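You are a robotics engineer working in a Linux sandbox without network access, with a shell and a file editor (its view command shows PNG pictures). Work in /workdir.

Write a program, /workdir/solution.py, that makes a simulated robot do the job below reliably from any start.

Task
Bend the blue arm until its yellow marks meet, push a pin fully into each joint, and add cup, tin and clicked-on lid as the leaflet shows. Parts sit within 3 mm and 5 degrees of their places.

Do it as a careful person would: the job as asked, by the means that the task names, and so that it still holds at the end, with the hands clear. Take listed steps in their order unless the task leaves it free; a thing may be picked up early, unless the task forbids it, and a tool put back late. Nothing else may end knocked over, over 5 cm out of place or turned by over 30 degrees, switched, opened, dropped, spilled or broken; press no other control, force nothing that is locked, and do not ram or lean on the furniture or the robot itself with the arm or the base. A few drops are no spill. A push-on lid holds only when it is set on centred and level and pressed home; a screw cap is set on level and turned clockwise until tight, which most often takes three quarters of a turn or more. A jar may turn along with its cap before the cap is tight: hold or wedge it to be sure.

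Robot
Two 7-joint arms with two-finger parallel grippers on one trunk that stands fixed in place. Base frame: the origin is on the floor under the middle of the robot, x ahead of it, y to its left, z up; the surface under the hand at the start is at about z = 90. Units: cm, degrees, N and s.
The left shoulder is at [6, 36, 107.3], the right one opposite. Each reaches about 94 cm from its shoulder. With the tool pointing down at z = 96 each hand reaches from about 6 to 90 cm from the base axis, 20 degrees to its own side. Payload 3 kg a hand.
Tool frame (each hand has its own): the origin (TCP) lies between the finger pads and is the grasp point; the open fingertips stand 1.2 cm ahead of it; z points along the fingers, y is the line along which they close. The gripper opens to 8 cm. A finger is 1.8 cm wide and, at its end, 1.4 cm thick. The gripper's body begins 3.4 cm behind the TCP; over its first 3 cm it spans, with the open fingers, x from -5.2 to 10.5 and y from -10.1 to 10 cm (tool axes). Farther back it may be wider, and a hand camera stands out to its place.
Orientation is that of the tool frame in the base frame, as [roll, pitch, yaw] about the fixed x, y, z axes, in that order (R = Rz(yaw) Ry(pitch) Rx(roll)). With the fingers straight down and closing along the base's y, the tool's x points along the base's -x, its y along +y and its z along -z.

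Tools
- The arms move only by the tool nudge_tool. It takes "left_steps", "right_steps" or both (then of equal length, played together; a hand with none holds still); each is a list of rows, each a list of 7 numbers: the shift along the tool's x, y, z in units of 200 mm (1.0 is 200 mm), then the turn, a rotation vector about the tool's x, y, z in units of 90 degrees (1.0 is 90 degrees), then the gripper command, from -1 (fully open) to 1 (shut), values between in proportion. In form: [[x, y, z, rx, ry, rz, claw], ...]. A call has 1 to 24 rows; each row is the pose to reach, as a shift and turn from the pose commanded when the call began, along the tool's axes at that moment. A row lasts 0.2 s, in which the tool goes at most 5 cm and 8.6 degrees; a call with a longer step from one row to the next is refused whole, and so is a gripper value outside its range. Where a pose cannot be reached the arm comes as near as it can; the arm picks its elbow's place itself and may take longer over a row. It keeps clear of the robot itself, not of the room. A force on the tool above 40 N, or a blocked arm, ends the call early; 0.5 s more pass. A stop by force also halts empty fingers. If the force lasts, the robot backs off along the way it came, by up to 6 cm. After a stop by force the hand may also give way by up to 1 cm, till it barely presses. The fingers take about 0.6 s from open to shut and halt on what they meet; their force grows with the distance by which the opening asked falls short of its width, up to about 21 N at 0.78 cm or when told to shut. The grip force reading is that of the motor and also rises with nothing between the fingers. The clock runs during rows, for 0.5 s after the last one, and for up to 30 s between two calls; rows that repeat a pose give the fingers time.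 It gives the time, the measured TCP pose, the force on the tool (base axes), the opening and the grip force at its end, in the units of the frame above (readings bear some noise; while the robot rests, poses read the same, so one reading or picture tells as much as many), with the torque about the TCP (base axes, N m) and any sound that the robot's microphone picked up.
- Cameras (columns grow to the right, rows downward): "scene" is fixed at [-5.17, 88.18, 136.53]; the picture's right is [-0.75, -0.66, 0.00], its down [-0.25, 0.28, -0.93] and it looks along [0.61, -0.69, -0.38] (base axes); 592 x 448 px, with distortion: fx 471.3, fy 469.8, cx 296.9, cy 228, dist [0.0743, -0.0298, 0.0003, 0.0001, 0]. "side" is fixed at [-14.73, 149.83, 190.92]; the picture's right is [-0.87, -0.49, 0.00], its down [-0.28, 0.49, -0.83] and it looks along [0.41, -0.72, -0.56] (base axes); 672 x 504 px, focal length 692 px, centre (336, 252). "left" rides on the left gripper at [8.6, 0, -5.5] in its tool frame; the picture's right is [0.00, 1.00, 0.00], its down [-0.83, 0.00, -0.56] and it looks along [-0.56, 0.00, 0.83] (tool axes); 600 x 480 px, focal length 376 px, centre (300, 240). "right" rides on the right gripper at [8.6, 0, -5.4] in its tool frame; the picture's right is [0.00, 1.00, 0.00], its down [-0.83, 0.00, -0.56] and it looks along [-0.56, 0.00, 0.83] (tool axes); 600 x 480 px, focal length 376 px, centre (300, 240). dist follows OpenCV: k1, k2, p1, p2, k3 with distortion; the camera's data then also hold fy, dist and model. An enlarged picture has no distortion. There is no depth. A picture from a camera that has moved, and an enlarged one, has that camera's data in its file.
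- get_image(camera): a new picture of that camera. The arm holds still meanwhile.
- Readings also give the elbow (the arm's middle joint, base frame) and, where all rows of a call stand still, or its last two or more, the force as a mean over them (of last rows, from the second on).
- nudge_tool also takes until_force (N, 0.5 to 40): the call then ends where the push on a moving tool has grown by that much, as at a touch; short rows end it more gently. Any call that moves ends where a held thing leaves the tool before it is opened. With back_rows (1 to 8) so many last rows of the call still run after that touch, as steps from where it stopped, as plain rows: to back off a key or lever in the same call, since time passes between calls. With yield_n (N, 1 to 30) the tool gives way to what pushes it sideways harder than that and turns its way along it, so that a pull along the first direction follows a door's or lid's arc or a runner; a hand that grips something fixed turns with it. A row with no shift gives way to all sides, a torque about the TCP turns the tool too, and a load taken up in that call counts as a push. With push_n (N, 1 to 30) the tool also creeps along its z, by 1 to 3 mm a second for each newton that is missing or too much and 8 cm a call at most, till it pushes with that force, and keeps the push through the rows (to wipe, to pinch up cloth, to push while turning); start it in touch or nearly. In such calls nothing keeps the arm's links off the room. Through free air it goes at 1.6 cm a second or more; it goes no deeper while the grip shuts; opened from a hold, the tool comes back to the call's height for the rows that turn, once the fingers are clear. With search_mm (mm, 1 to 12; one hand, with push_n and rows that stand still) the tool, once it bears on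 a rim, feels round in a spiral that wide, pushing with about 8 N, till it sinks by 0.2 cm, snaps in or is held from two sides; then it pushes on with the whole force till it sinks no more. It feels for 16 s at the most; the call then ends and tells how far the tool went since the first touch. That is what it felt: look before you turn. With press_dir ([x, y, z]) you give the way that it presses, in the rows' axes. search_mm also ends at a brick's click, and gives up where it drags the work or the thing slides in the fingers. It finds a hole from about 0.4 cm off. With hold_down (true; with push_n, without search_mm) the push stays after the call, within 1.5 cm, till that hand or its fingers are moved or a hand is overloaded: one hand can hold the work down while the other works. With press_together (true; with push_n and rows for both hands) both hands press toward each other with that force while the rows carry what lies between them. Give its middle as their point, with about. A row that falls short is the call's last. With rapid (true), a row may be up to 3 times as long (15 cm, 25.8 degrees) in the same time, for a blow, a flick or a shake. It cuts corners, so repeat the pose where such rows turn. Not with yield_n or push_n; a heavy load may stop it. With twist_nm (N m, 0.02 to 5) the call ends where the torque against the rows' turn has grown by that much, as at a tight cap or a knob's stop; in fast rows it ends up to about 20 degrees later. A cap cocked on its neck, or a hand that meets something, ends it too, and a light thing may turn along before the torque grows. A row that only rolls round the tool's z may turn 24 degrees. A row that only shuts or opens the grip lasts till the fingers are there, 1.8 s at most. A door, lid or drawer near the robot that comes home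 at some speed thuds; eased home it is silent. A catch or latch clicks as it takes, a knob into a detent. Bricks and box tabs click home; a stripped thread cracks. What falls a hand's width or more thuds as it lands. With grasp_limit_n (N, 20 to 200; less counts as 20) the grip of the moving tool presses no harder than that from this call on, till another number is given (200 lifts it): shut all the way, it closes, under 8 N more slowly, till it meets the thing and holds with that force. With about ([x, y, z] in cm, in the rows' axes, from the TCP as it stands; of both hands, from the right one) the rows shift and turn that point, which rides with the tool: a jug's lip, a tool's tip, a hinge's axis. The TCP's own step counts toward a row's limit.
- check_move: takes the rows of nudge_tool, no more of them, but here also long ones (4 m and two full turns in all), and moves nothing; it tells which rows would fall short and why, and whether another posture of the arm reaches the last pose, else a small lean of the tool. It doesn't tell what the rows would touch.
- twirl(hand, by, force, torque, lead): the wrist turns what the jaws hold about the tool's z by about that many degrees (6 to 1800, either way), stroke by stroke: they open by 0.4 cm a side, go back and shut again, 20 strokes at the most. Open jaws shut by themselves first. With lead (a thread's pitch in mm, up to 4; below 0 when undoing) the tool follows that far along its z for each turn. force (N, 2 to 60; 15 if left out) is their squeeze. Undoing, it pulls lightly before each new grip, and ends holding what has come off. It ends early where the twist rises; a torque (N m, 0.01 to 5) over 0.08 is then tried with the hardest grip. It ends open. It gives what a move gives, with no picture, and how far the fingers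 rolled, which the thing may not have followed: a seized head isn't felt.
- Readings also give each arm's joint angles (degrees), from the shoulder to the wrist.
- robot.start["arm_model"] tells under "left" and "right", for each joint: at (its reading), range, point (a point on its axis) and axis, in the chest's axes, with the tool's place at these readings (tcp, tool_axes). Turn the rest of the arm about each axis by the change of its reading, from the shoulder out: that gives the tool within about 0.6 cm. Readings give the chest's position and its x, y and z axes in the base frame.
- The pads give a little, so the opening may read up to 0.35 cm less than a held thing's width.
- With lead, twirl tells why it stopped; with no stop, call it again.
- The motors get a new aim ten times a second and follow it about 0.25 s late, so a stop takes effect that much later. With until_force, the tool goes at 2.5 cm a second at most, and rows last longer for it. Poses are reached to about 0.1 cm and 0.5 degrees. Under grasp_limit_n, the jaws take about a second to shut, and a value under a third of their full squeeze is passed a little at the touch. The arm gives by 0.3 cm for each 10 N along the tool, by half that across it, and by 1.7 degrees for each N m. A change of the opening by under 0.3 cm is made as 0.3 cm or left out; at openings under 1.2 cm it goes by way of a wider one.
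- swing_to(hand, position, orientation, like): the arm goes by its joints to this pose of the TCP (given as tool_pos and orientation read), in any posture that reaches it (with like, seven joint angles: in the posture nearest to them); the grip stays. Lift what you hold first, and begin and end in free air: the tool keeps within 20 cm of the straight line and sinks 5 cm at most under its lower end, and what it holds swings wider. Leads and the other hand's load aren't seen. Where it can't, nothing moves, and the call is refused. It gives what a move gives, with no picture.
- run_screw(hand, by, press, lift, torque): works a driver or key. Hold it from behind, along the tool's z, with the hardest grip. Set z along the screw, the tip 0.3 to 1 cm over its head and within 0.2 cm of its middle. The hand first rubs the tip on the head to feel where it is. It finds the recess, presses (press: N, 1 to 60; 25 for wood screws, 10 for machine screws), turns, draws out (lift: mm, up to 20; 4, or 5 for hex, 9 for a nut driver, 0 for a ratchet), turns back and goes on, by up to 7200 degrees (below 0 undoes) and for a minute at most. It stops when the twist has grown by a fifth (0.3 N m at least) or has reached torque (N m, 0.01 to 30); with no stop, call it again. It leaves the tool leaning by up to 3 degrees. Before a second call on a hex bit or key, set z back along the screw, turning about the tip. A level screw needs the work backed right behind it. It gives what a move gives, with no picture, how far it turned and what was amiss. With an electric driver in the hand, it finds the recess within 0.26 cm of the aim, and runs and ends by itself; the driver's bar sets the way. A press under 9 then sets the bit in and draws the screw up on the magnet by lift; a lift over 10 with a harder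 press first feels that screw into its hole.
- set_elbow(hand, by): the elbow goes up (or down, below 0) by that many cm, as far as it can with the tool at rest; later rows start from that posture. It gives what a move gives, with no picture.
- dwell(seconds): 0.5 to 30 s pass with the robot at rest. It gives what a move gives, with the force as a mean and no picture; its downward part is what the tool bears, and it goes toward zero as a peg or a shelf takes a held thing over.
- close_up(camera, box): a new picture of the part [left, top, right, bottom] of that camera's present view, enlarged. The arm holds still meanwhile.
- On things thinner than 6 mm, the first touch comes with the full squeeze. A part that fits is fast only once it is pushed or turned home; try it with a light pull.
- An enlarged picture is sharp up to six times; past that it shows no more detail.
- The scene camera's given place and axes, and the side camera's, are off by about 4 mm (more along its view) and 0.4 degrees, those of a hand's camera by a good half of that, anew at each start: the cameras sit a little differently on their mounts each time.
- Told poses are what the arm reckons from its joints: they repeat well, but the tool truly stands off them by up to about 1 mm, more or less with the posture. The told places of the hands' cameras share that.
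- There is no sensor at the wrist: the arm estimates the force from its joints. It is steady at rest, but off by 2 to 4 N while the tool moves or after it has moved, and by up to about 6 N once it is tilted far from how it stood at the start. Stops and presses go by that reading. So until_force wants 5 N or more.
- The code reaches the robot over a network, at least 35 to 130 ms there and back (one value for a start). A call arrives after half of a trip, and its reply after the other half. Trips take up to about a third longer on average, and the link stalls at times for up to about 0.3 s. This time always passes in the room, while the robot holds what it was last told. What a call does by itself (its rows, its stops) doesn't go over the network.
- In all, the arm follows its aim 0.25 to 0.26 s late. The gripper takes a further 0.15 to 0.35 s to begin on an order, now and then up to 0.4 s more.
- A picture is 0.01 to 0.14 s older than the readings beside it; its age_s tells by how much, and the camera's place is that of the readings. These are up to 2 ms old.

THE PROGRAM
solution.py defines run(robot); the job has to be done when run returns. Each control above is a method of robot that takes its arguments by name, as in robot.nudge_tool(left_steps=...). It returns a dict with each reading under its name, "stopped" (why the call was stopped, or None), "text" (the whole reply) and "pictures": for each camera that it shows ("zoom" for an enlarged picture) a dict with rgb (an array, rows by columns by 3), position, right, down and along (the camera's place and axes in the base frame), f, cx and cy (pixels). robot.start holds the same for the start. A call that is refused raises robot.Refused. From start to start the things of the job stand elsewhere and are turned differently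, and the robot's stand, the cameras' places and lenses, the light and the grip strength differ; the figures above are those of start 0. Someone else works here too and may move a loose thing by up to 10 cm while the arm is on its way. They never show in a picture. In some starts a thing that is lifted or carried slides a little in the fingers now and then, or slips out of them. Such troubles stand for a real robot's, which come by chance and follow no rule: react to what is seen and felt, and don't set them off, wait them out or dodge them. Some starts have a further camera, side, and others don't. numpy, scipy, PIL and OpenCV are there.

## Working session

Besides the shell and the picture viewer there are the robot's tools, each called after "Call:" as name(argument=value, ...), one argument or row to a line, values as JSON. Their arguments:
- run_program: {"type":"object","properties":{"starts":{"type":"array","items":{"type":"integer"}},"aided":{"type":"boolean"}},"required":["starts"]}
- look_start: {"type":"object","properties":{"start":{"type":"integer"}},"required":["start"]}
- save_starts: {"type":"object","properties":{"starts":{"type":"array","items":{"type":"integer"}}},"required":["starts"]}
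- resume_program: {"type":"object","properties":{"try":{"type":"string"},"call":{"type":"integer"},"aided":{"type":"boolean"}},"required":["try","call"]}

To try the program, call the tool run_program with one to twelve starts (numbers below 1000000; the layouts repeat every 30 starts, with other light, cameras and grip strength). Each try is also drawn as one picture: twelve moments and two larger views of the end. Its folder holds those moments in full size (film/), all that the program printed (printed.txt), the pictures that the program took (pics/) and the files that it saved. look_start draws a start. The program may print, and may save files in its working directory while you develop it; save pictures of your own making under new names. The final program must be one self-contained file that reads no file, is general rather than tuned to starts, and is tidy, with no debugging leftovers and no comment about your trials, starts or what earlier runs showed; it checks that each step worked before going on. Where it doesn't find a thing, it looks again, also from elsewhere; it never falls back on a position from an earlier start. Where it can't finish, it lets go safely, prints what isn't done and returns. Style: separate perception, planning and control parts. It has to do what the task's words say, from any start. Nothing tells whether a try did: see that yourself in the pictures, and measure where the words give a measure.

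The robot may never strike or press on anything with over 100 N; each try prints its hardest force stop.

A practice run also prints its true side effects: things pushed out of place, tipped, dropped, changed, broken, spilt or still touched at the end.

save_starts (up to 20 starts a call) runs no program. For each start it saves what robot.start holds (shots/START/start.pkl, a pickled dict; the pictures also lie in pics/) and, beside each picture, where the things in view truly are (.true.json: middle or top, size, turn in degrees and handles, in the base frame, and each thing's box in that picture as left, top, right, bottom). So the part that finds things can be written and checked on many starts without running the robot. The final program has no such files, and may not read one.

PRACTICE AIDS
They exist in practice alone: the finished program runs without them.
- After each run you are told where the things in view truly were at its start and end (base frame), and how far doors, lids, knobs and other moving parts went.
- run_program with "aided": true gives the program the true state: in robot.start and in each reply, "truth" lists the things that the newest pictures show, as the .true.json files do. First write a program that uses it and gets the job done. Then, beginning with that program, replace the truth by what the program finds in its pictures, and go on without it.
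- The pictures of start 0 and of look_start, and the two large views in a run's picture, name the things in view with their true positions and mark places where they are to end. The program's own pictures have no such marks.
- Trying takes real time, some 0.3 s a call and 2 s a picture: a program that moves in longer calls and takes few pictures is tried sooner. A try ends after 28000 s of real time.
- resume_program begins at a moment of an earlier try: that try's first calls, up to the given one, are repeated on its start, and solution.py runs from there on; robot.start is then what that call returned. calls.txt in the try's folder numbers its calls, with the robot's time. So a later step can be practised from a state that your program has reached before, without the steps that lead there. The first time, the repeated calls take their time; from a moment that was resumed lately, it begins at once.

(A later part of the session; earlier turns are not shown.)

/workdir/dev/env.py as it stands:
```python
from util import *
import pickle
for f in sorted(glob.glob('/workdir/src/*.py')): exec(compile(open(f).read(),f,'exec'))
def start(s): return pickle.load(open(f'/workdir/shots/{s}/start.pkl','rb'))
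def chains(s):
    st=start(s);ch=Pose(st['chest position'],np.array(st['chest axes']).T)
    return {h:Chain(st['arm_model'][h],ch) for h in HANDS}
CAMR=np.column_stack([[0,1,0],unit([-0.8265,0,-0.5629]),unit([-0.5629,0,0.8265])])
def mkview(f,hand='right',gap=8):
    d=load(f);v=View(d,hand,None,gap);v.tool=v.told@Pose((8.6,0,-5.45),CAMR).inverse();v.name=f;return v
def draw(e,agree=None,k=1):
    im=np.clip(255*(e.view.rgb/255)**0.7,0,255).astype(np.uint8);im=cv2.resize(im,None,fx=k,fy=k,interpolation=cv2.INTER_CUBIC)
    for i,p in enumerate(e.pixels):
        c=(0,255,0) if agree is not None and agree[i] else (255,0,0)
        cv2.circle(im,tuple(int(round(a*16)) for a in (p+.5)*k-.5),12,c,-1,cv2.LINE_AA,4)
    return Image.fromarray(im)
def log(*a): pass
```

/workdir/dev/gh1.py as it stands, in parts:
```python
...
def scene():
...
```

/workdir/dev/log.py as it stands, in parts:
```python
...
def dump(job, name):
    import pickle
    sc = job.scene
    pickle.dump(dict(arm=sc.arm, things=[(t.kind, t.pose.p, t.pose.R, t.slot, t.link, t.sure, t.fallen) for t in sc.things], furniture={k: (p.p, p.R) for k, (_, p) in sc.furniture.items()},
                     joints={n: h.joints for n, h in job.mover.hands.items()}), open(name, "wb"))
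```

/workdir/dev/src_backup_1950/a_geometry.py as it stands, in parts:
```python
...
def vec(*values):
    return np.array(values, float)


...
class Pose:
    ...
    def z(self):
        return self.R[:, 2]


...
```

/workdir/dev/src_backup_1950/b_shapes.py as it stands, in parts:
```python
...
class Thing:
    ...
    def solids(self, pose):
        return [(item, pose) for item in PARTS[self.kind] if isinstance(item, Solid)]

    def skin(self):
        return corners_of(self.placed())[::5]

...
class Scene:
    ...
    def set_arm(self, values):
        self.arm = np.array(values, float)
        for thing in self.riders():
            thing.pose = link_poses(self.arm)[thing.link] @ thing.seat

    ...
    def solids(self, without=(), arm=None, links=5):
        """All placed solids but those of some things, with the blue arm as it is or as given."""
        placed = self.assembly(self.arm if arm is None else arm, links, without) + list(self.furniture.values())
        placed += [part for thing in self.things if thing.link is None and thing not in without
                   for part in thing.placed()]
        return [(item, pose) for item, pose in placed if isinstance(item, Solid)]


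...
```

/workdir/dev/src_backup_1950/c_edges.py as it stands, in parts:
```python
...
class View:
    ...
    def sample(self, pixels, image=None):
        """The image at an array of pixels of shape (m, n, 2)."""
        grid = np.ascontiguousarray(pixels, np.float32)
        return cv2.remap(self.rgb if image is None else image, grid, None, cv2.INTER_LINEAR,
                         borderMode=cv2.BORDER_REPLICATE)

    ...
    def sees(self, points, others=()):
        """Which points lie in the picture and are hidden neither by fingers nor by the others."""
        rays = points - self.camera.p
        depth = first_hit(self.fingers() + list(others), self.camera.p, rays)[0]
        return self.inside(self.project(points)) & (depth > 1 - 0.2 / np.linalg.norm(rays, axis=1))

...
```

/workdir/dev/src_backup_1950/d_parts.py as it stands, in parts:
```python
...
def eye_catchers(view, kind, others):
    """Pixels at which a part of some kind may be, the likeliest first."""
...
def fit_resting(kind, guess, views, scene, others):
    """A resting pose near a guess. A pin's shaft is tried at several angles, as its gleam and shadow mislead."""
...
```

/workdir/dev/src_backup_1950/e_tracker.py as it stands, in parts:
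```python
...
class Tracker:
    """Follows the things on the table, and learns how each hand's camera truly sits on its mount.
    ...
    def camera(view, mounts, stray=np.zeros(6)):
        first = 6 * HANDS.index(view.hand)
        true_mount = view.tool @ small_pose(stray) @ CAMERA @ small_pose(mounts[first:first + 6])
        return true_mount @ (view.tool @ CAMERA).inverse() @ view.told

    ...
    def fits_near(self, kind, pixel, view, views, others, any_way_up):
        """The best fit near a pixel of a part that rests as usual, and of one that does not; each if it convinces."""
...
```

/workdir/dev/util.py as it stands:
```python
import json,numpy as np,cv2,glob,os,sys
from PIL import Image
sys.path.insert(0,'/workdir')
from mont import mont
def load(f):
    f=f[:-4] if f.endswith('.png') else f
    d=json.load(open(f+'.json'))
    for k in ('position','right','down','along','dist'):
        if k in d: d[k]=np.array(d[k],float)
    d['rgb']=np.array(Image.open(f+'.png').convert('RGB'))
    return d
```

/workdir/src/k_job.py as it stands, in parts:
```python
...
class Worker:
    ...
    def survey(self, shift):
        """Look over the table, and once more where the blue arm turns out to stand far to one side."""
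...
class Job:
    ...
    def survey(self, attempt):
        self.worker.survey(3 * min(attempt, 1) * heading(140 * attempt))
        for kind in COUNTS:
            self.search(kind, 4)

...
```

```bash
cd /workdir; cp -r src dev/src_backup_064; cd dev; cat > ph1.py <<'EOF'
from env import *
import os,time
np.set_printoptions(linewidth=200,suppress=True,precision=2)
def stats(fit):
    out=[]
    S=[];G=[];B=[]
    for e,a in zip(fit.edges,fit.agree):
        if not a.any(): continue
        v=e.view;L=np.log(v.rgb+8).mean(2).astype(np.float32)
        p=e.seen[a];n=e.normals[a];t=n@vec((0,1),(-1,0))
        def box(c,side): return np.mean([v.sample((c+n*side*k+t*j)[None],L)[0] for k in (0.5,1,1.5,2) for j in (-1.5,-.5,.5,1.5)],0)
        S.append(np.abs(box(p,1)-box(p,-1)))
        hp=np.abs(cv2.GaussianBlur(L,(0,0),0.7)-cv2.GaussianBlur(L,(0,0),1.5))
        lo=np.maximum(p.min(0)-10,0).astype(int);hi=(p.max(0)+10).astype(int)
        G.append(np.median(hp[lo[1]:hi[1],lo[0]:hi[0]]))
        B.append(np.percentile(v.rgb[lo[1]:hi[1],lo[0]:hi[0]].mean(2),90))
    s=np.median(np.concatenate(S))
    return 'q %.2f n %d step %.3f grain %.4f ratio %.1f bright %.0f'%(fit.quality,fit.count,s,np.mean(G),s/np.mean(G),np.mean(B))
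d='/workdir/runs/064_start421/pics/'
fs=[f for f in sorted(os.listdir(d)) if f.endswith(('left.png','right.png')) and not f.startswith('000')]
views=[mkview(d+f,f[4:-4]) for f in fs[:6]]
tr=Tracker();print(tr.survey(views),tr.scene.arm,[(t.kind,t.pose.p) for t in tr.scene.things])
sc=tr.scene
for t in sc.things:
    for v in views:
        if v.sees(t.skin(),sc.solids([t])).mean()>.5: print(t.kind,stats(fit_resting(t.kind,t.pose,[v],sc,sc.solids([t]))[1]))
pickle.dump((sc.arm,tr.mounts),open('/tmp/a421.pkl','wb'))
sc.set_arm(np.append(sc.arm[:4],np.zeros(4)))
sc.things=[t for t in sc.things if t.kind=='cup']
for f in fs:
    if 392<=int(f[:3])<=530:
        v=mkview(d+f,f[4:-4]);v.camera=tr.camera(v,tr.mounts)
        for kind in ('lid','tin'):
            for px in eye_catchers(v,kind,sc.solids()):
                for pose,fit in tr.fits_near(kind,px,v,[v],sc.solids(),True):
                    print(f,kind,pose.p,pose.z[2].round(2),stats(fit),flush=True)
EOF
timeout 500 python3 ph1.py
```

```text
True [ 63.72   8.45  89.96  -0.01  30.02  29.93 -59.97  45.19] [('cup', array([ 58.32, -44.62,  90.  ])), ('pin', array([47.9 , 34.96, 90.8 ])), ('pin', array([68.68, 23.71, 90.8 ])), ('pin', array([47.81, 44.86, 90.8 ])), ('pin', array([55.77, 51.06, 90.8 ])), ('tin', array([ 50.36, -27.1 ,  90.  ])), ('lid', array([ 63.03, -25.15,  90.  ]))]
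cup q 0.74 n 74 step 0.873 grain 0.0081 ratio 107.2 bright 152
cup q 1.00 n 76 step 0.857 grain 0.0100 ratio 85.3 bright 119
pin q 0.76 n 56 step 0.585 grain 0.0045 ratio 131.0 bright 190
pin q 0.82 n 60 step 0.711 grain 0.0043 ratio 166.4 bright 186
pin q 0.77 n 55 step 0.757 grain 0.0057 ratio 132.7 bright 153
pin q 0.97 n 68 step 0.941 grain 0.0056 ratio 167.8 bright 171
pin q 0.78 n 57 step 0.762 grain 0.0066 ratio 115.0 bright 187
pin q 0.89 n 65 step 0.997 grain 0.0076 ratio 131.0 bright 164
pin q 0.73 n 55 step 0.781 grain 0.0083 ratio 94.1 bright 152
pin q 0.73 n 51 step 1.000 grain 0.0093 ratio 107.9 bright 149
pin q 0.79 n 59 step 0.574 grain 0.0050 ratio 114.3 bright 168
pin q 0.77 n 58 step 0.982 grain 0.0063 ratio 155.7 bright 154
pin q 0.72 n 54 step 0.881 grain 0.0076 ratio 115.5 bright 133
pin q 0.82 n 60 step 0.703 grain 0.0058 ratio 121.8 bright 160
pin q 0.76 n 57 step 0.818 grain 0.0051 ratio 160.4 bright 155
pin q 0.78 n 57 step 0.797 grain 0.0068 ratio 117.1 bright 124
pin q 0.96 n 67 step 0.871 grain 0.0062 ratio 141.2 bright 133
tin q 0.77 n 155 step 1.268 grain 0.0077 ratio 164.3 bright 200
tin q 0.72 n 141 step 1.019 grain 0.0082 ratio 124.7 bright 164
tin q 0.83 n 183 step 1.905 grain 0.0085 ratio 224.8 bright 132
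lid q 0.83 n 110 step 0.307 grain 0.0060 ratio 50.9 bright 193
lid q 0.71 n 98 step 0.302 grain 0.0060 ratio 50.0 bright 172
lid q 0.62 n 85 step 0.381 grain 0.0070 ratio 54.1 bright 186
lid q 0.93 n 124 step 0.507 grain 0.0068 ratio 74.4 bright 137
392_right.png tin [ 76.48 -11.7   92.85] -0.12 q 0.70 n 83 step 0.437 grain 0.0102 ratio 43.0 bright 177
392_right.png tin [ 43.97 -11.32  91.68] 0.16 q 0.63 n 50 step 0.117 grain 0.0026 ratio 44.6 bright 255
397_left.png lid [65.3  -7.42 93.37] -0.57 q 0.57 n 41 step 0.178 grain 0.0156 ratio 11.4 bright 82
397_left.png tin [ 70.44 -21.99  90.  ] 1.0 q 0.58 n 98 step 0.536 grain 0.0131 ratio 41.0 bright 133
397_left.png tin [ 68.56 -20.25  91.68] 0.16 q 0.63 n 50 step 0.415 grain 0.0128 ratio 32.3 bright 133
409_right.png lid [82.55  2.71 92.62] -0.57 q 0.56 n 54 step 0.112 grain 0.0133 ratio 8.4 bright 164
409_right.png tin [70.16 -6.04 92.43] 0.16 q 0.66 n 35 step 0.323 grain 0.0111 ratio 29.2 bright 174
409_right.png tin [60.36 -0.92 92.43] 0.16 q 0.54 n 113 step 0.415 grain 0.0119 ratio 35.0 bright 80
409_right.png tin [87.26  3.69 91.68] 0.16 q 0.82 n 36 step 0.190 grain 0.0146 ratio 13.0 bright 159
413_right.png tin [63.02 -6.83 93.6 ] -0.12 q 0.69 n 35 step 0.488 grain 0.0110 ratio 44.2 bright 173
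413_right.png tin [ 60.38 -13.97  91.68] 0.16 q 0.74 n 32 step 0.579 grain 0.0081 ratio 71.5 bright 145
416_right.png lid [ 56.19 -45.21  90.  ] 1.0 q 0.55 n 58 step 0.075 grain 0.0067 ratio 11.2 bright 131
416_right.png lid [ 55.09 -44.92  92.62] -0.57 q 0.52 n 78 step 0.070 grain 0.0065 ratio 10.7 bright 131
421_left.png tin [56.29  7.82 92.43] 0.16 q 0.60 n 52 step 0.744 grain 0.0066 ratio 112.0 bright 163
436_left.png tin [ 75.75 -17.22  92.85] -0.12 q 0.72 n 50 step 0.964 grain 0.0088 ratio 109.8 bright 153
446_left.png tin [92.61  6.83 91.68] 0.16 q 0.82 n 32 step 0.128 grain 0.0063 ratio 20.3 bright 165
456_right.png lid [ 57.82 -46.36  92.62] -0.57 q 0.57 n 62 step 0.076 grain 0.0067 ratio 11.3 bright 129
456_right.png tin [ 51.3  -53.32  92.85] -0.12 q 0.75 n 45 step 0.149 grain 0.0037 ratio 40.6 bright 254
456_right.png tin [ 51.43 -46.22  91.68] 0.16 q 0.66 n 40 step 0.154 grain 0.0037 ratio 41.3 bright 253
456_right.png tin [ 51.43 -46.21  91.68] 0.16 q 0.66 n 40 step 0.154 grain 0.0037 ratio 41.7 bright 254
461_left.png tin [69.47 17.18 93.6 ] -0.12 q 0.62 n 54 step 0.713 grain 0.0079 ratio 90.5 bright 164
466_right.png tin [ 54.92 -10.67  92.85] -0.12 q 0.52 n 59 step 0.706 grain 0.0121 ratio 58.3 bright 196
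466_right.png tin [ 62.66 -44.48  91.68] 0.16 q 0.60 n 92 step 0.627 grain 0.0081 ratio 77.5 bright 180
482_left.png lid [81.47 75.87 90.  ] 1.0 q 0.57 n 75 step 0.235 grain 0.0424 ratio 5.5 bright 18
482_left.png lid [79.46 72.78 92.62] -0.57 q 0.59 n 74 step 0.272 grain 0.0435 ratio 6.3 bright 17
482_left.png lid [69.58 15.96 90.75] 1.0 q 0.59 n 26 step 0.810 grain 0.0092 ratio 88.0 bright 145
482_left.png tin [82.43 74.18 92.85] -0.12 q 0.64 n 83 step 0.198 grain 0.0368 ratio 5.4 bright 19
482_left.png tin [61.56 70.15 90.  ] 1.0 q 0.60 n 33 step 0.210 grain 0.0382 ratio 5.5 bright 19
482_left.png tin [51.5  63.29 90.  ] 1.0 q 0.55 n 34 step 0.101 grain 0.0213 ratio 4.7 bright 138
482_left.png tin [46.81 61.56 92.85] -0.12 q 0.56 n 36 step 0.268 grain 0.0186 ratio 14.4 bright 139
489_left.png lid [82.53 72.1  90.  ] 1.0 q 0.59 n 73 step 0.139 grain 0.0336 ratio 4.1 bright 23
489_left.png lid [82.45 72.22 92.62] -0.57 q 0.68 n 148 step 0.160 grain 0.0323 ratio 4.9 bright 23
489_left.png lid [83.46 70.52 90.  ] 1.0 q 0.65 n 84 step 0.156 grain 0.0372 ratio 4.2 bright 21
489_left.png lid [85.11 71.6  92.62] -0.57 q 0.65 n 142 step 0.150 grain 0.0306 ratio 4.9 bright 27
489_left.png lid [70.93 68.88 90.  ] 1.0 q 0.66 n 77 step 0.172 grain 0.0439 ratio 3.9 bright 16
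489_left.png lid [71.86 69.02 92.62] -0.57 q 0.72 n 137 step 0.184 grain 0.0425 ratio 4.3 bright 18
489_left.png lid [78.57 66.04 90.  ] 1.0 q 0.56 n 75 step 0.181 grain 0.0419 ratio 4.3 bright 40
489_left.png lid [76.74 67.38 92.62] -0.57 q 0.60 n 132 step 0.177 grain 0.0458 ratio 3.9 bright 9
489_left.png lid [94.49 66.07 90.  ] 1.0 q 0.68 n 40 step 0.187 grain 0.0422 ratio 4.4 bright 24
489_left.png lid [94.05 67.44 92.62] -0.57 q 0.60 n 57 step 0.222 grain 0.0416 ratio 5.4 bright 24
489_left.png lid [69.11 75.02 90.  ] 1.0 q 0.61 n 55 step 0.098 grain 0.0237 ratio 4.1 bright 24
489_left.png tin [80.66 71.99 90.  ] 1.0 q 0.54 n 91 step 0.162 grain 0.0358 ratio 4.5 bright 19
489_left.png tin [82.57 67.01 91.68] 0.16 q 0.65 n 85 step 0.149 grain 0.0358 ratio 4.2 bright 24
489_left.png tin [85.82 68.68 90.  ] 1.0 q 0.56 n 91 step 0.190 grain 0.0415 ratio 4.6 bright 23
489_left.png tin [90.51 67.74 91.68] 0.16 q 0.58 n 102 step 0.162 grain 0.0370 ratio 4.4 bright 39
489_left.png tin [71.12 67.74 90.  ] 1.0 q 0.65 n 50 step 0.176 grain 0.0424 ratio 4.1 bright 24
489_left.png tin [79.01 66.53 91.68] 0.16 q 0.76 n 75 step 0.197 grain 0.0436 ratio 4.5 bright 37
489_left.png tin [81.52 68.77 90.  ] 1.0 q 0.54 n 80 step 0.187 grain 0.0465 ratio 4.0 bright 10
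489_left.png tin [85.91 68.22 92.85] -0.12 q 0.68 n 84 step 0.165 grain 0.0416 ratio 4.0 bright 25
489_left.png tin [93.25 66.93 90.  ] 1.0 q 0.67 n 33 step 0.206 grain 0.0376 ratio 5.5 bright 25
489_left.png tin [89.16 62.29 91.68] 0.16 q 0.67 n 53 step 0.242 grain 0.0398 ratio 6.1 bright 40
489_left.png tin [63.2  73.71 92.85] -0.12 q 0.64 n 36 step 0.074 grain 0.0219 ratio 3.4 bright 24
492_left.png lid [81.97 67.58 90.  ] 1.0 q 0.57 n 51 step 0.254 grain 0.0336 ratio 7.6 bright 98
492_left.png lid [80.84 67.53 92.62] -0.57 q 0.61 n 73 step 0.280 grain 0.0322 ratio 8.7 bright 98
492_left.png lid [73.38 71.19 90.  ] 1.0 q 0.55 n 37 step 0.170 grain 0.0266 ratio 6.4 bright 104
492_left.png lid [74.42 71.55 92.62] -0.57 q 0.67 n 70 step 0.198 grain 0.0311 ratio 6.3 bright 95
492_left.png lid [80.79 72.89 90.  ] 1.0 q 0.71 n 70 step 0.109 grain 0.0247 ratio 4.4 bright 35
492_left.png lid [79.92 71.83 92.62] -0.57 q 0.78 n 164 step 0.141 grain 0.0266 ratio 5.3 bright 33
492_left.png lid [88.09 67.88 90.  ] 1.0 q 0.68 n 47 step 0.210 grain 0.0415 ratio 5.0 bright 26
492_left.png lid [84.86 68.89 92.62] -0.57 q 0.63 n 71 step 0.206 grain 0.0418 ratio 4.9 bright 25
492_left.png tin [83.66 69.98 90.  ] 1.0 q 0.55 n 66 step 0.129 grain 0.0303 ratio 4.3 bright 45
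492_left.png tin [75.14 70.19 92.85] -0.12 q 0.66 n 75 step 0.175 grain 0.0292 ratio 6.0 bright 39
492_left.png tin [76.41 68.84 90.  ] 1.0 q 0.69 n 41 step 0.196 grain 0.0413 ratio 4.7 bright 31
492_left.png tin [77.67 74.47 91.68] 0.16 q 0.68 n 53 step 0.105 grain 0.0196 ratio 5.3 bright 83
492_left.png tin [78.39 72.51 90.  ] 1.0 q 0.66 n 109 step 0.133 grain 0.0259 ratio 5.1 bright 43
492_left.png tin [79.65 68.19 91.68] 0.16 q 0.75 n 91 step 0.149 grain 0.0265 ratio 5.6 bright 40
492_left.png tin [83.94 68.86 90.  ] 1.0 q 0.58 n 53 step 0.252 grain 0.0330 ratio 7.6 bright 51
492_left.png tin [84.8  63.48 91.68] 0.16 q 0.61 n 89 step 0.246 grain 0.0410 ratio 6.0 bright 23
498_left.png lid [81.31 73.19 90.  ] 1.0 q 0.59 n 58 step 0.123 grain 0.0300 ratio 4.1 bright 24
498_left.png lid [81.91 73.13 92.62] -0.57 q 0.63 n 135 step 0.148 grain 0.0308 ratio 4.8 bright 25
498_left.png lid [86.63 70.78 90.  ] 1.0 q 0.57 n 77 step 0.104 grain 0.0245 ratio 4.3 bright 31
498_left.png lid [85.38 71.44 92.62] -0.57 q 0.60 n 130 step 0.137 grain 0.0305 ratio 4.5 bright 27
498_left.png lid [68.41 66.7  90.  ] 1.0 q 0.66 n 31 step 0.179 grain 0.0411 ratio 4.4 bright 30
498_left.png lid [67.69 67.5  92.62] -0.57 q 0.78 n 47 step 0.215 grain 0.0385 ratio 5.6 bright 34
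498_left.png lid [94.68 66.08 90.  ] 1.0 q 0.65 n 36 step 0.161 grain 0.0446 ratio 3.6 bright 25
498_left.png lid [94.2  67.27 92.62] -0.57 q 0.57 n 52 step 0.209 grain 0.0450 ratio 4.6 bright 25
498_left.png lid [78.04 65.77 90.  ] 1.0 q 0.54 n 71 step 0.144 grain 0.0388 ratio 3.7 bright 41
498_left.png lid [80.   67.02 92.62] -0.57 q 0.60 n 118 step 0.175 grain 0.0420 ratio 4.2 bright 41
498_left.png lid [70.75 75.29 92.62] -0.57 q 0.70 n 101 step 0.084 grain 0.0227 ratio 3.7 bright 24
498_left.png tin [80.72 71.84 90.  ] 1.0 q 0.60 n 102 step 0.164 grain 0.0360 ratio 4.5 bright 18
498_left.png tin [78.59 73.39 92.85] -0.12 q 0.68 n 87 step 0.164 grain 0.0356 ratio 4.6 bright 20
498_left.png tin [90.36 67.93 91.68] 0.16 q 0.53 n 93 step 0.176 grain 0.0370 ratio 4.8 bright 40
498_left.png tin [71.63 67.7  90.  ] 1.0 q 0.70 n 58 step 0.176 grain 0.0429 ratio 4.1 bright 24
498_left.png tin [88.78 69.35 92.85] -0.12 q 0.66 n 48 step 0.247 grain 0.0415 ratio 5.9 bright 41
498_left.png tin [82.01 69.   90.  ] 1.0 q 0.63 n 93 step 0.169 grain 0.0453 ratio 3.7 bright 12
498_left.png tin [85.96 68.29 92.85] -0.12 q 0.76 n 94 step 0.188 grain 0.0408 ratio 4.6 bright 25
498_left.png tin [70.54 77.16 92.85] -0.12 q 0.65 n 59 step 0.099 grain 0.0233 ratio 4.3 bright 33
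501_left.png lid [85.81 67.26 90.  ] 1.0 q 0.58 n 62 step 0.156 grain 0.0436 ratio 3.6 bright 19
501_left.png lid [84.65 72.11 92.62] -0.57 q 0.63 n 140 step 0.127 grain 0.0257 ratio 5.0 bright 33
501_left.png lid [82.51 73.23 90.  ] 1.0 q 0.65 n 79 step 0.139 grain 0.0259 ratio 5.4 bright 31
501_left.png lid [81.42 73.2  92.62] -0.57 q 0.67 n 144 step 0.152 grain 0.0315 ratio 4.8 bright 22
501_left.png lid [82.87 66.2  90.  ] 1.0 q 0.63 n 71 step 0.168 grain 0.0448 ratio 3.8 bright 23
501_left.png lid [83.73 65.21 92.62] -0.57 q 0.62 n 64 step 0.195 grain 0.0328 ratio 5.9 bright 48
501_left.png lid [73.39 65.32 90.  ] 1.0 q 0.58 n 52 step 0.147 grain 0.0472 ratio 3.1 bright 7
501_left.png lid [76.07 67.24 92.62] -0.57 q 0.64 n 123 step 0.178 grain 0.0448 ratio 4.0 bright 9
501_left.png lid [78.16 65.74 90.  ] 1.0 q 0.64 n 84 step 0.147 grain 0.0358 ratio 4.1 bright 45
501_left.png lid [77.11 71.09 92.62] -0.57 q 0.71 n 148 step 0.157 grain 0.0372 ratio 4.2 bright 17
501_left.png lid [93.39 67.5  92.62] -0.57 q 0.64 n 63 step 0.200 grain 0.0410 ratio 4.9 bright 27
501_left.png lid [69.59 74.32 90.  ] 1.0 q 0.60 n 56 step 0.087 grain 0.0216 ratio 4.0 bright 26
501_left.png lid [71.12 74.38 92.62] -0.57 q 0.57 n 78 step 0.086 grain 0.0213 ratio 4.0 bright 25
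501_left.png tin [86.13 68.68 90.  ] 1.0 q 0.58 n 91 step 0.178 grain 0.0379 ratio 4.7 bright 26
501_left.png tin [82.54 68.03 92.85] -0.12 q 0.74 n 78 step 0.193 grain 0.0374 ratio 5.2 bright 28
501_left.png tin [77.01 70.91 91.68] 0.16 q 0.68 n 89 step 0.155 grain 0.0301 ratio 5.1 bright 28
501_left.png tin [80.95 67.25 90.  ] 1.0 q 0.58 n 89 step 0.183 grain 0.0314 ratio 5.8 bright 56
501_left.png tin [87.77 68.21 92.85] -0.12 q 0.73 n 77 step 0.189 grain 0.0387 ratio 4.9 bright 33
501_left.png tin [69.97 67.89 91.68] 0.16 q 0.69 n 68 step 0.211 grain 0.0437 ratio 4.8 bright 19
501_left.png tin [82.05 66.48 91.68] 0.16 q 0.66 n 85 step 0.179 grain 0.0379 ratio 4.7 bright 45
501_left.png tin [89.9  69.33 92.85] -0.12 q 0.71 n 47 step 0.635 grain 0.0415 ratio 15.3 bright 28
501_left.png tin [70.66 76.87 92.85] -0.12 q 0.54 n 48 step 0.084 grain 0.0221 ratio 3.8 bright 33
503_left.png lid [81.83 73.44 92.62] -0.57 q 0.54 n 119 step 0.161 grain 0.0418 ratio 3.9 bright 12
503_left.png lid [93.95 68.48 92.62] -0.57 q 0.58 n 125 step 0.209 grain 0.0468 ratio 4.5 bright 17
503_left.png lid [82.15 72.91 90.  ] 1.0 q 0.54 n 73 step 0.156 grain 0.0386 ratio 4.0 bright 16
503_left.png lid [82.12 72.5  92.62] -0.57 q 0.58 n 127 step 0.182 grain 0.0416 ratio 4.4 bright 12
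503_left.png lid [75.99 73.95 92.62] -0.57 q 0.60 n 127 step 0.197 grain 0.0470 ratio 4.2 bright 7
503_left.png lid [66.57 71.48 92.62] -0.57 q 0.55 n 122 step 0.202 grain 0.0473 ratio 4.3 bright 7
503_left.png lid [78.83 64.58 92.62] -0.57 q 0.54 n 119 step 0.200 grain 0.0396 ratio 5.1 bright 108
503_left.png lid [66.29 72.68 90.  ] 1.0 q 0.56 n 75 step 0.175 grain 0.0420 ratio 4.2 bright 11
503_left.png lid [68.99 68.06 92.62] -0.57 q 0.58 n 127 step 0.167 grain 0.0474 ratio 3.5 bright 5
503_left.png tin [76.11 71.25 91.68] 0.16 q 0.64 n 86 step 0.182 grain 0.0440 ratio 4.1 bright 10
503_left.png tin [89.21 70.41 91.68] 0.16 q 0.58 n 76 step 0.268 grain 0.0429 ratio 6.2 bright 66
503_left.png tin [88.13 72.43 92.85] -0.12 q 0.63 n 83 step 0.162 grain 0.0343 ratio 4.7 bright 19
503_left.png tin [73.32 65.06 92.85] -0.12 q 0.63 n 83 step 0.203 grain 0.0476 ratio 4.3 bright 9
503_left.png tin [65.15 65.96 91.68] 0.16 q 0.53 n 70 step 0.214 grain 0.0459 ratio 4.7 bright 29
503_left.png tin [79.79 65.96 91.68] 0.16 q 0.63 n 82 step 0.176 grain 0.0458 ratio 3.8 bright 29
503_left.png tin [64.81 72.33 91.68] 0.16 q 0.56 n 74 step 0.191 grain 0.0433 ratio 4.4 bright 11
503_left.png tin [65.28 65.79 91.68] 0.16 q 0.52 n 68 step 0.206 grain 0.0458 ratio 4.5 bright 29
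506_left.png lid [89.61 67.25 90.  ] 1.0 q 0.68 n 60 step 0.134 grain 0.0297 ratio 4.5 bright 23
506_left.png lid [89.36 64.15 92.62] -0.57 q 0.73 n 158 step 0.201 grain 0.0375 ratio 5.3 bright 41
506_left.png lid [82.42 64.01 90.  ] 1.0 q 0.64 n 86 step 0.131 grain 0.0297 ratio 4.4 bright 104
506_left.png lid [81.94 64.97 92.62] -0.57 q 0.61 n 133 step 0.160 grain 0.0278 ratio 5.8 bright 99
506_left.png lid [79.32 63.99 90.  ] 1.0 q 0.53 n 69 step 0.125 grain 0.0273 ratio 4.6 bright 59
506_left.png lid [77.19 65.17 92.62] -0.57 q 0.62 n 76 step 0.140 grain 0.0238 ratio 5.9 bright 66
506_left.png tin [84.78 65.18 92.85] -0.12 q 0.67 n 86 step 0.170 grain 0.0275 ratio 6.2 bright 118
506_left.png tin [88.44 65.19 92.85] -0.12 q 0.59 n 76 step 0.150 grain 0.0279 ratio 5.4 bright 109
506_left.png tin [83.39 65.35 90.  ] 1.0 q 0.59 n 109 step 0.137 grain 0.0288 ratio 4.7 bright 47
506_left.png tin [77.25 58.63 92.85] -0.12 q 0.54 n 45 step 0.118 grain 0.0251 ratio 4.7 bright 73
508_left.png lid [71.38 69.88 92.62] -0.57 q 0.61 n 128 step 0.201 grain 0.0467 ratio 4.3 bright 13
508_left.png lid [84.24 73.32 90.  ] 1.0 q 0.56 n 71 step 0.128 grain 0.0323 ratio 3.9 bright 22
508_left.png lid [83.28 72.78 92.62] -0.57 q 0.70 n 152 step 0.158 grain 0.0347 ratio 4.6 bright 17
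508_left.png lid [85.75 66.65 90.  ] 1.0 q 0.55 n 74 step 0.166 grain 0.0423 ratio 3.9 bright 45
508_left.png lid [86.08 67.74 92.62] -0.57 q 0.57 n 116 step 0.188 grain 0.0398 ratio 4.7 bright 46
508_left.png lid [80.11 72.35 90.  ] 1.0 q 0.72 n 87 step 0.153 grain 0.0406 ratio 3.8 bright 11
508_left.png lid [81.67 74.16 92.62] -0.57 q 0.68 n 141 step 0.150 grain 0.0370 ratio 4.1 bright 15
508_left.png lid [84.17 71.88 90.  ] 1.0 q 0.62 n 79 step 0.144 grain 0.0396 ratio 3.6 bright 15
508_left.png lid [84.1  67.78 92.62] -0.57 q 0.67 n 146 step 0.182 grain 0.0440 ratio 4.1 bright 43
508_left.png lid [75.53 67.49 92.62] -0.57 q 0.56 n 110 step 0.161 grain 0.0398 ratio 4.0 bright 40
508_left.png lid [65.41 72.07 92.62] -0.57 q 0.54 n 69 step 0.082 grain 0.0159 ratio 5.2 bright 33
508_left.png tin [72.86 69.62 90.  ] 1.0 q 0.53 n 108 step 0.189 grain 0.0427 ratio 4.4 bright 31
508_left.png tin [66.15 67.46 92.85] -0.12 q 0.56 n 124 step 0.201 grain 0.0423 ratio 4.7 bright 36
508_left.png tin [83.17 73.31 90.  ] 1.0 q 0.58 n 98 step 0.141 grain 0.0344 ratio 4.1 bright 20
508_left.png tin [84.12 67.82 92.85] -0.12 q 0.66 n 86 step 0.162 grain 0.0417 ratio 3.9 bright 12
508_left.png tin [93.17 68.28 91.68] 0.16 q 0.53 n 84 step 0.207 grain 0.0420 ratio 4.9 bright 45
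508_left.png tin [79.82 69.33 90.  ] 1.0 q 0.54 n 98 step 0.174 grain 0.0436 ratio 4.0 bright 39
508_left.png tin [83.23 66.97 91.68] 0.16 q 0.67 n 88 step 0.187 grain 0.0404 ratio 4.6 bright 43
508_left.png tin [85.84 67.02 91.68] 0.16 q 0.65 n 86 step 0.175 grain 0.0394 ratio 4.4 bright 45
508_left.png tin [76.93 69.6  90.  ] 1.0 q 0.55 n 103 step 0.187 grain 0.0461 ratio 4.1 bright 9
508_left.png tin [80.74 67.7  92.85] -0.12 q 0.67 n 87 step 0.205 grain 0.0410 ratio 5.0 bright 40
511_left.png lid [72.6  66.73 90.  ] 1.0 q 0.57 n 48 step 0.224 grain 0.0261 ratio 8.6 bright 117
511_left.png lid [72.84 68.36 92.62] -0.57 q 0.63 n 113 step 0.288 grain 0.0344 ratio 8.4 bright 51
511_left.png lid [71.27 76.01 92.62] -0.57 q 0.60 n 127 step 0.122 grain 0.0168 ratio 7.2 bright 49
511_left.png lid [84.44 74.56 90.  ] 1.0 q 0.74 n 66 step 0.106 grain 0.0235 ratio 4.5 bright 32
511_left.png lid [84.98 73.74 92.62] -0.57 q 0.76 n 69 step 0.143 grain 0.0240 ratio 6.0 bright 33
511_left.png lid [85.33 66.77 90.  ] 1.0 q 0.73 n 55 step 0.181 grain 0.0467 ratio 3.9 bright 8
511_left.png lid [85.26 70.62 92.62] -0.57 q 0.70 n 69 step 0.188 grain 0.0465 ratio 4.0 bright 8
511_left.png tin [70.95 73.48 90.  ] 1.0 q 0.63 n 42 step 0.115 grain 0.0183 ratio 6.3 bright 38
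511_left.png tin [72.67 71.67 92.85] -0.03 q 0.74 n 62 step 0.647 grain 0.0185 ratio 35.1 bright 37
511_left.png tin [72.46 73.82 90.  ] 1.0 q 0.55 n 58 step 0.112 grain 0.0192 ratio 5.8 bright 40
511_left.png tin [73.52 73.7  92.85] -0.12 q 0.67 n 47 step 0.167 grain 0.0185 ratio 9.0 bright 36
511_left.png tin [81.65 74.3  90.  ] 1.0 q 0.67 n 90 step 0.145 grain 0.0260 ratio 5.6 bright 34
511_left.png tin [84.93 79.68 91.68] 0.16 q 0.81 n 43 step 0.141 grain 0.0151 ratio 9.4 bright 63
511_left.png tin [85.22 70.37 90.  ] 1.0 q 0.68 n 43 step 0.205 grain 0.0465 ratio 4.4 bright 8
511_left.png tin [91.21 70.41 91.68] 0.16 q 0.64 n 90 step 0.192 grain 0.0462 ratio 4.2 bright 8
518_left.png lid [66.42 66.79 90.  ] 1.0 q 0.52 n 68 step 0.163 grain 0.0400 ratio 4.1 bright 39
518_left.png lid [66.78 68.21 92.62] -0.57 q 0.59 n 125 step 0.174 grain 0.0373 ratio 4.7 bright 39
518_left.png lid [87.   68.82 90.  ] 1.0 q 0.65 n 81 step 0.208 grain 0.0469 ratio 4.4 bright 9
518_left.png lid [85.71 67.84 92.62] -0.57 q 0.62 n 125 step 0.177 grain 0.0453 ratio 3.9 bright 41
518_left.png lid [83.86 73.51 90.  ] 1.0 q 0.67 n 83 step 0.131 grain 0.0328 ratio 4.0 bright 21
518_left.png lid [83.21 72.7  92.62] -0.57 q 0.71 n 154 step 0.153 grain 0.0357 ratio 4.3 bright 16
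518_left.png lid [71.68 70.44 90.  ] 1.0 q 0.58 n 79 step 0.139 grain 0.0381 ratio 3.6 bright 18
518_left.png lid [71.91 72.58 92.62] -0.57 q 0.65 n 143 step 0.133 grain 0.0325 ratio 4.1 bright 25
518_left.png tin [66.14 67.62 92.85] -0.12 q 0.65 n 84 step 0.252 grain 0.0379 ratio 6.7 bright 41
518_left.png tin [87.5  69.49 90.  ] 1.0 q 0.55 n 53 step 0.187 grain 0.0431 ratio 4.3 bright 41
518_left.png tin [93.01 67.57 91.68] 0.16 q 0.54 n 84 step 0.195 grain 0.0387 ratio 5.0 bright 44
518_left.png tin [81.91 73.83 90.  ] 1.0 q 0.58 n 98 step 0.145 grain 0.0348 ratio 4.2 bright 19
518_left.png tin [83.54 65.99 92.85] -0.12 q 0.63 n 82 step 0.163 grain 0.0434 ratio 3.7 bright 19
518_left.png tin [73.72 68.94 92.85] -0.12 q 0.66 n 81 step 0.249 grain 0.0420 ratio 5.9 bright 33
521_left.png lid [71.55 68.67 90.  ] 1.0 q 0.64 n 64 step 0.145 grain 0.0429 ratio 3.4 bright 10
521_left.png lid [71.95 67.64 92.62] -0.57 q 0.71 n 64 step 0.190 grain 0.0439 ratio 4.3 bright 9
521_left.png lid [76.52 66.28 90.  ] 1.0 q 0.56 n 70 step 0.151 grain 0.0415 ratio 3.6 bright 48
521_left.png lid [77.12 67.09 92.62] -0.57 q 0.55 n 86 step 0.141 grain 0.0412 ratio 3.4 bright 48
521_left.png lid [74.25 68.45 90.  ] 1.0 q 0.58 n 76 step 0.169 grain 0.0445 ratio 3.8 bright 9
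521_left.png lid [72.92 66.63 92.62] -0.57 q 0.68 n 62 step 0.157 grain 0.0477 ratio 3.3 bright 7
521_left.png lid [81.75 68.65 90.  ] 1.0 q 0.56 n 70 step 0.170 grain 0.0417 ratio 4.1 bright 13
521_left.png lid [83.64 72.56 92.62] -0.57 q 0.60 n 128 step 0.126 grain 0.0264 ratio 4.8 bright 32
521_left.png lid [93.9  66.99 90.  ] 1.0 q 0.62 n 48 step 0.169 grain 0.0347 ratio 4.9 bright 33
521_left.png lid [92.76 68.38 92.62] -0.57 q 0.54 n 66 step 0.168 grain 0.0326 ratio 5.2 bright 34
521_left.png lid [80.23 74.71 90.  ] 1.0 q 0.58 n 74 step 0.112 grain 0.0231 ratio 4.9 bright 32
521_left.png lid [79.78 74.52 92.62] -0.57 q 0.68 n 147 step 0.126 grain 0.0278 ratio 4.5 bright 26
521_left.png lid [68.58 69.33 92.62] -0.57 q 0.73 n 49 step 0.204 grain 0.0408 ratio 5.0 bright 11
521_left.png tin [74.56 68.67 90.  ] 1.0 q 0.56 n 69 step 0.160 grain 0.0441 ratio 3.6 bright 9
521_left.png tin [69.8  63.87 92.85] -0.12 q 0.89 n 41 step 0.213 grain 0.0416 ratio 5.1 bright 11
521_left.png tin [76.97 70.23 91.68] 0.16 q 0.69 n 55 step 0.175 grain 0.0445 ratio 3.9 bright 10
521_left.png tin [70.62 69.93 90.  ] 1.0 q 0.62 n 47 step 0.129 grain 0.0397 ratio 3.2 bright 12
521_left.png tin [78.41 66.4  91.68] 0.16 q 0.62 n 55 step 0.183 grain 0.0424 ratio 4.3 bright 12
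521_left.png tin [85.22 66.5  92.85] -0.12 q 0.57 n 62 step 0.194 grain 0.0395 ratio 4.9 bright 41
521_left.png tin [92.55 67.87 90.  ] 1.0 q 0.61 n 35 step 0.228 grain 0.0292 ratio 7.8 bright 36
521_left.png tin [92.13 62.69 92.85] -0.12 q 0.75 n 39 step 0.716 grain 0.0316 ratio 22.7 bright 36
521_left.png tin [78.78 73.17 90.  ] 1.0 q 0.54 n 91 step 0.132 grain 0.0310 ratio 4.2 bright 24
521_left.png tin [81.6  73.66 91.68] 0.16 q 0.66 n 87 step 0.127 grain 0.0267 ratio 4.8 bright 32
521_left.png tin [67.47 76.03 91.68] 0.16 q 0.61 n 47 step 0.115 grain 0.0278 ratio 4.1 bright 27
524_left.png lid [77.99 68.38 90.  ] 1.0 q 0.55 n 47 step 0.196 grain 0.0295 ratio 6.7 bright 123
524_left.png lid [76.94 69.44 92.62] -0.57 q 0.65 n 82 step 0.207 grain 0.0314 ratio 6.6 bright 121
524_left.png lid [71.27 75.06 92.62] -0.57 q 0.60 n 75 step 0.124 grain 0.0164 ratio 7.6 bright 131
524_left.png lid [79.62 72.57 90.  ] 1.0 q 0.72 n 92 step 0.155 grain 0.0339 ratio 4.6 bright 23
524_left.png lid [78.53 72.42 92.62] -0.57 q 0.70 n 140 step 0.162 grain 0.0349 ratio 4.6 bright 23
524_left.png lid [88.98 68.46 90.  ] 1.0 q 0.76 n 37 step 0.194 grain 0.0377 ratio 5.2 bright 30
524_left.png lid [87.71 69.54 92.62] -0.57 q 0.73 n 55 step 0.158 grain 0.0364 ratio 4.3 bright 31
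524_left.png tin [80.29 71.06 90.  ] 1.0 q 0.61 n 92 step 0.203 grain 0.0388 ratio 5.2 bright 29
524_left.png tin [80.02 64.79 91.68] 0.16 q 0.66 n 114 step 0.222 grain 0.0398 ratio 5.6 bright 46
524_left.png tin [71.79 71.95 90.  ] 1.0 q 0.64 n 38 step 0.163 grain 0.0331 ratio 4.9 bright 37
524_left.png tin [76.41 74.01 90.  ] 1.0 q 0.66 n 105 step 0.139 grain 0.0296 ratio 4.7 bright 32
524_left.png tin [77.61 75.08 91.68] 0.16 q 0.76 n 81 step 0.166 grain 0.0368 ratio 4.5 bright 25
524_left.png tin [83.57 69.96 90.  ] 1.0 q 0.67 n 62 step 0.217 grain 0.0383 ratio 5.7 bright 26
524_left.png tin [79.19 70.46 92.85] -0.12 q 0.66 n 51 step 0.317 grain 0.0366 ratio 8.7 bright 27
527_left.png lid [68.74 68.32 90.  ] 1.0 q 0.54 n 27 step 0.237 grain 0.0473 ratio 5.0 bright 8
527_left.png lid [69.76 68.86 92.62] -0.57 q 0.75 n 52 step 0.197 grain 0.0470 ratio 4.2 bright 8
527_left.png lid [81.06 71.11 90.  ] 1.0 q 0.61 n 81 step 0.189 grain 0.0406 ratio 4.7 bright 15
527_left.png lid [82.31 73.15 92.62] -0.57 q 0.62 n 138 step 0.126 grain 0.0301 ratio 4.2 bright 25
527_left.png lid [90.99 67.61 90.  ] 1.0 q 0.58 n 76 step 0.178 grain 0.0430 ratio 4.2 bright 23
527_left.png lid [90.33 69.04 92.62] -0.57 q 0.54 n 116 step 0.189 grain 0.0414 ratio 4.6 bright 24
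527_left.png lid [76.66 66.95 90.  ] 1.0 q 0.58 n 77 step 0.176 grain 0.0478 ratio 3.7 bright 11
527_left.png lid [77.88 67.48 92.62] -0.57 q 0.63 n 111 step 0.166 grain 0.0474 ratio 3.5 bright 13
527_left.png lid [77.16 67.   90.  ] 1.0 q 0.63 n 78 step 0.169 grain 0.0487 ratio 3.5 bright 8
527_left.png lid [77.58 67.18 92.62] -0.57 q 0.60 n 87 step 0.154 grain 0.0466 ratio 3.3 bright 36
527_left.png tin [71.36 69.18 90.  ] 1.0 q 0.59 n 46 step 0.149 grain 0.0469 ratio 3.2 bright 8
527_left.png tin [67.3  75.58 92.85] -0.12 q 0.59 n 60 step 0.147 grain 0.0329 ratio 4.5 bright 19
527_left.png tin [85.09 69.28 92.85] -0.12 q 0.73 n 79 step 0.171 grain 0.0410 ratio 4.2 bright 26
527_left.png tin [85.37 66.62 91.68] 0.16 q 0.62 n 66 step 0.208 grain 0.0361 ratio 5.8 bright 42
527_left.png tin [81.35 71.72 92.85] -0.12 q 0.63 n 71 step 0.176 grain 0.0476 ratio 3.7 bright 8
527_left.png tin [77.98 67.23 90.  ] 1.0 q 0.54 n 63 step 0.165 grain 0.0407 ratio 4.1 bright 40
527_left.png tin [75.8  68.22 91.68] 0.16 q 0.72 n 46 step 0.176 grain 0.0480 ratio 3.7 bright 9
529_left.png lid [61.45 69.31 90.  ] 1.0 q 0.53 n 71 step 0.192 grain 0.0462 ratio 4.2 bright 8
529_left.png lid [62.88 69.75 92.62] -0.57 q 0.58 n 121 step 0.198 grain 0.0446 ratio 4.4 bright 9
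529_left.png lid [56.32 65.17 92.62] -0.57 q 0.55 n 46 step 0.177 grain 0.0395 ratio 4.5 bright 74
529_left.png lid [72.84 68.32 92.62] -0.57 q 0.53 n 116 step 0.182 grain 0.0473 ratio 3.8 bright 6
529_left.png lid [76.98 72.22 92.62] -0.57 q 0.59 n 130 step 0.183 grain 0.0405 ratio 4.5 bright 11
529_left.png tin [76.87 65.77 92.85] -0.12 q 0.56 n 71 step 0.304 grain 0.0476 ratio 6.4 bright 33
529_left.png tin [60.61 70.55 92.85] -0.12 q 0.57 n 64 step 0.167 grain 0.0496 ratio 3.4 bright 7
529_left.png tin [52.65 62.94 92.85] -0.12 q 0.53 n 29 step 0.146 grain 0.0404 ratio 3.6 bright 66
529_left.png tin [73.12 70.99 91.68] 0.16 q 0.56 n 73 step 0.192 grain 0.0472 ratio 4.1 bright 10
```

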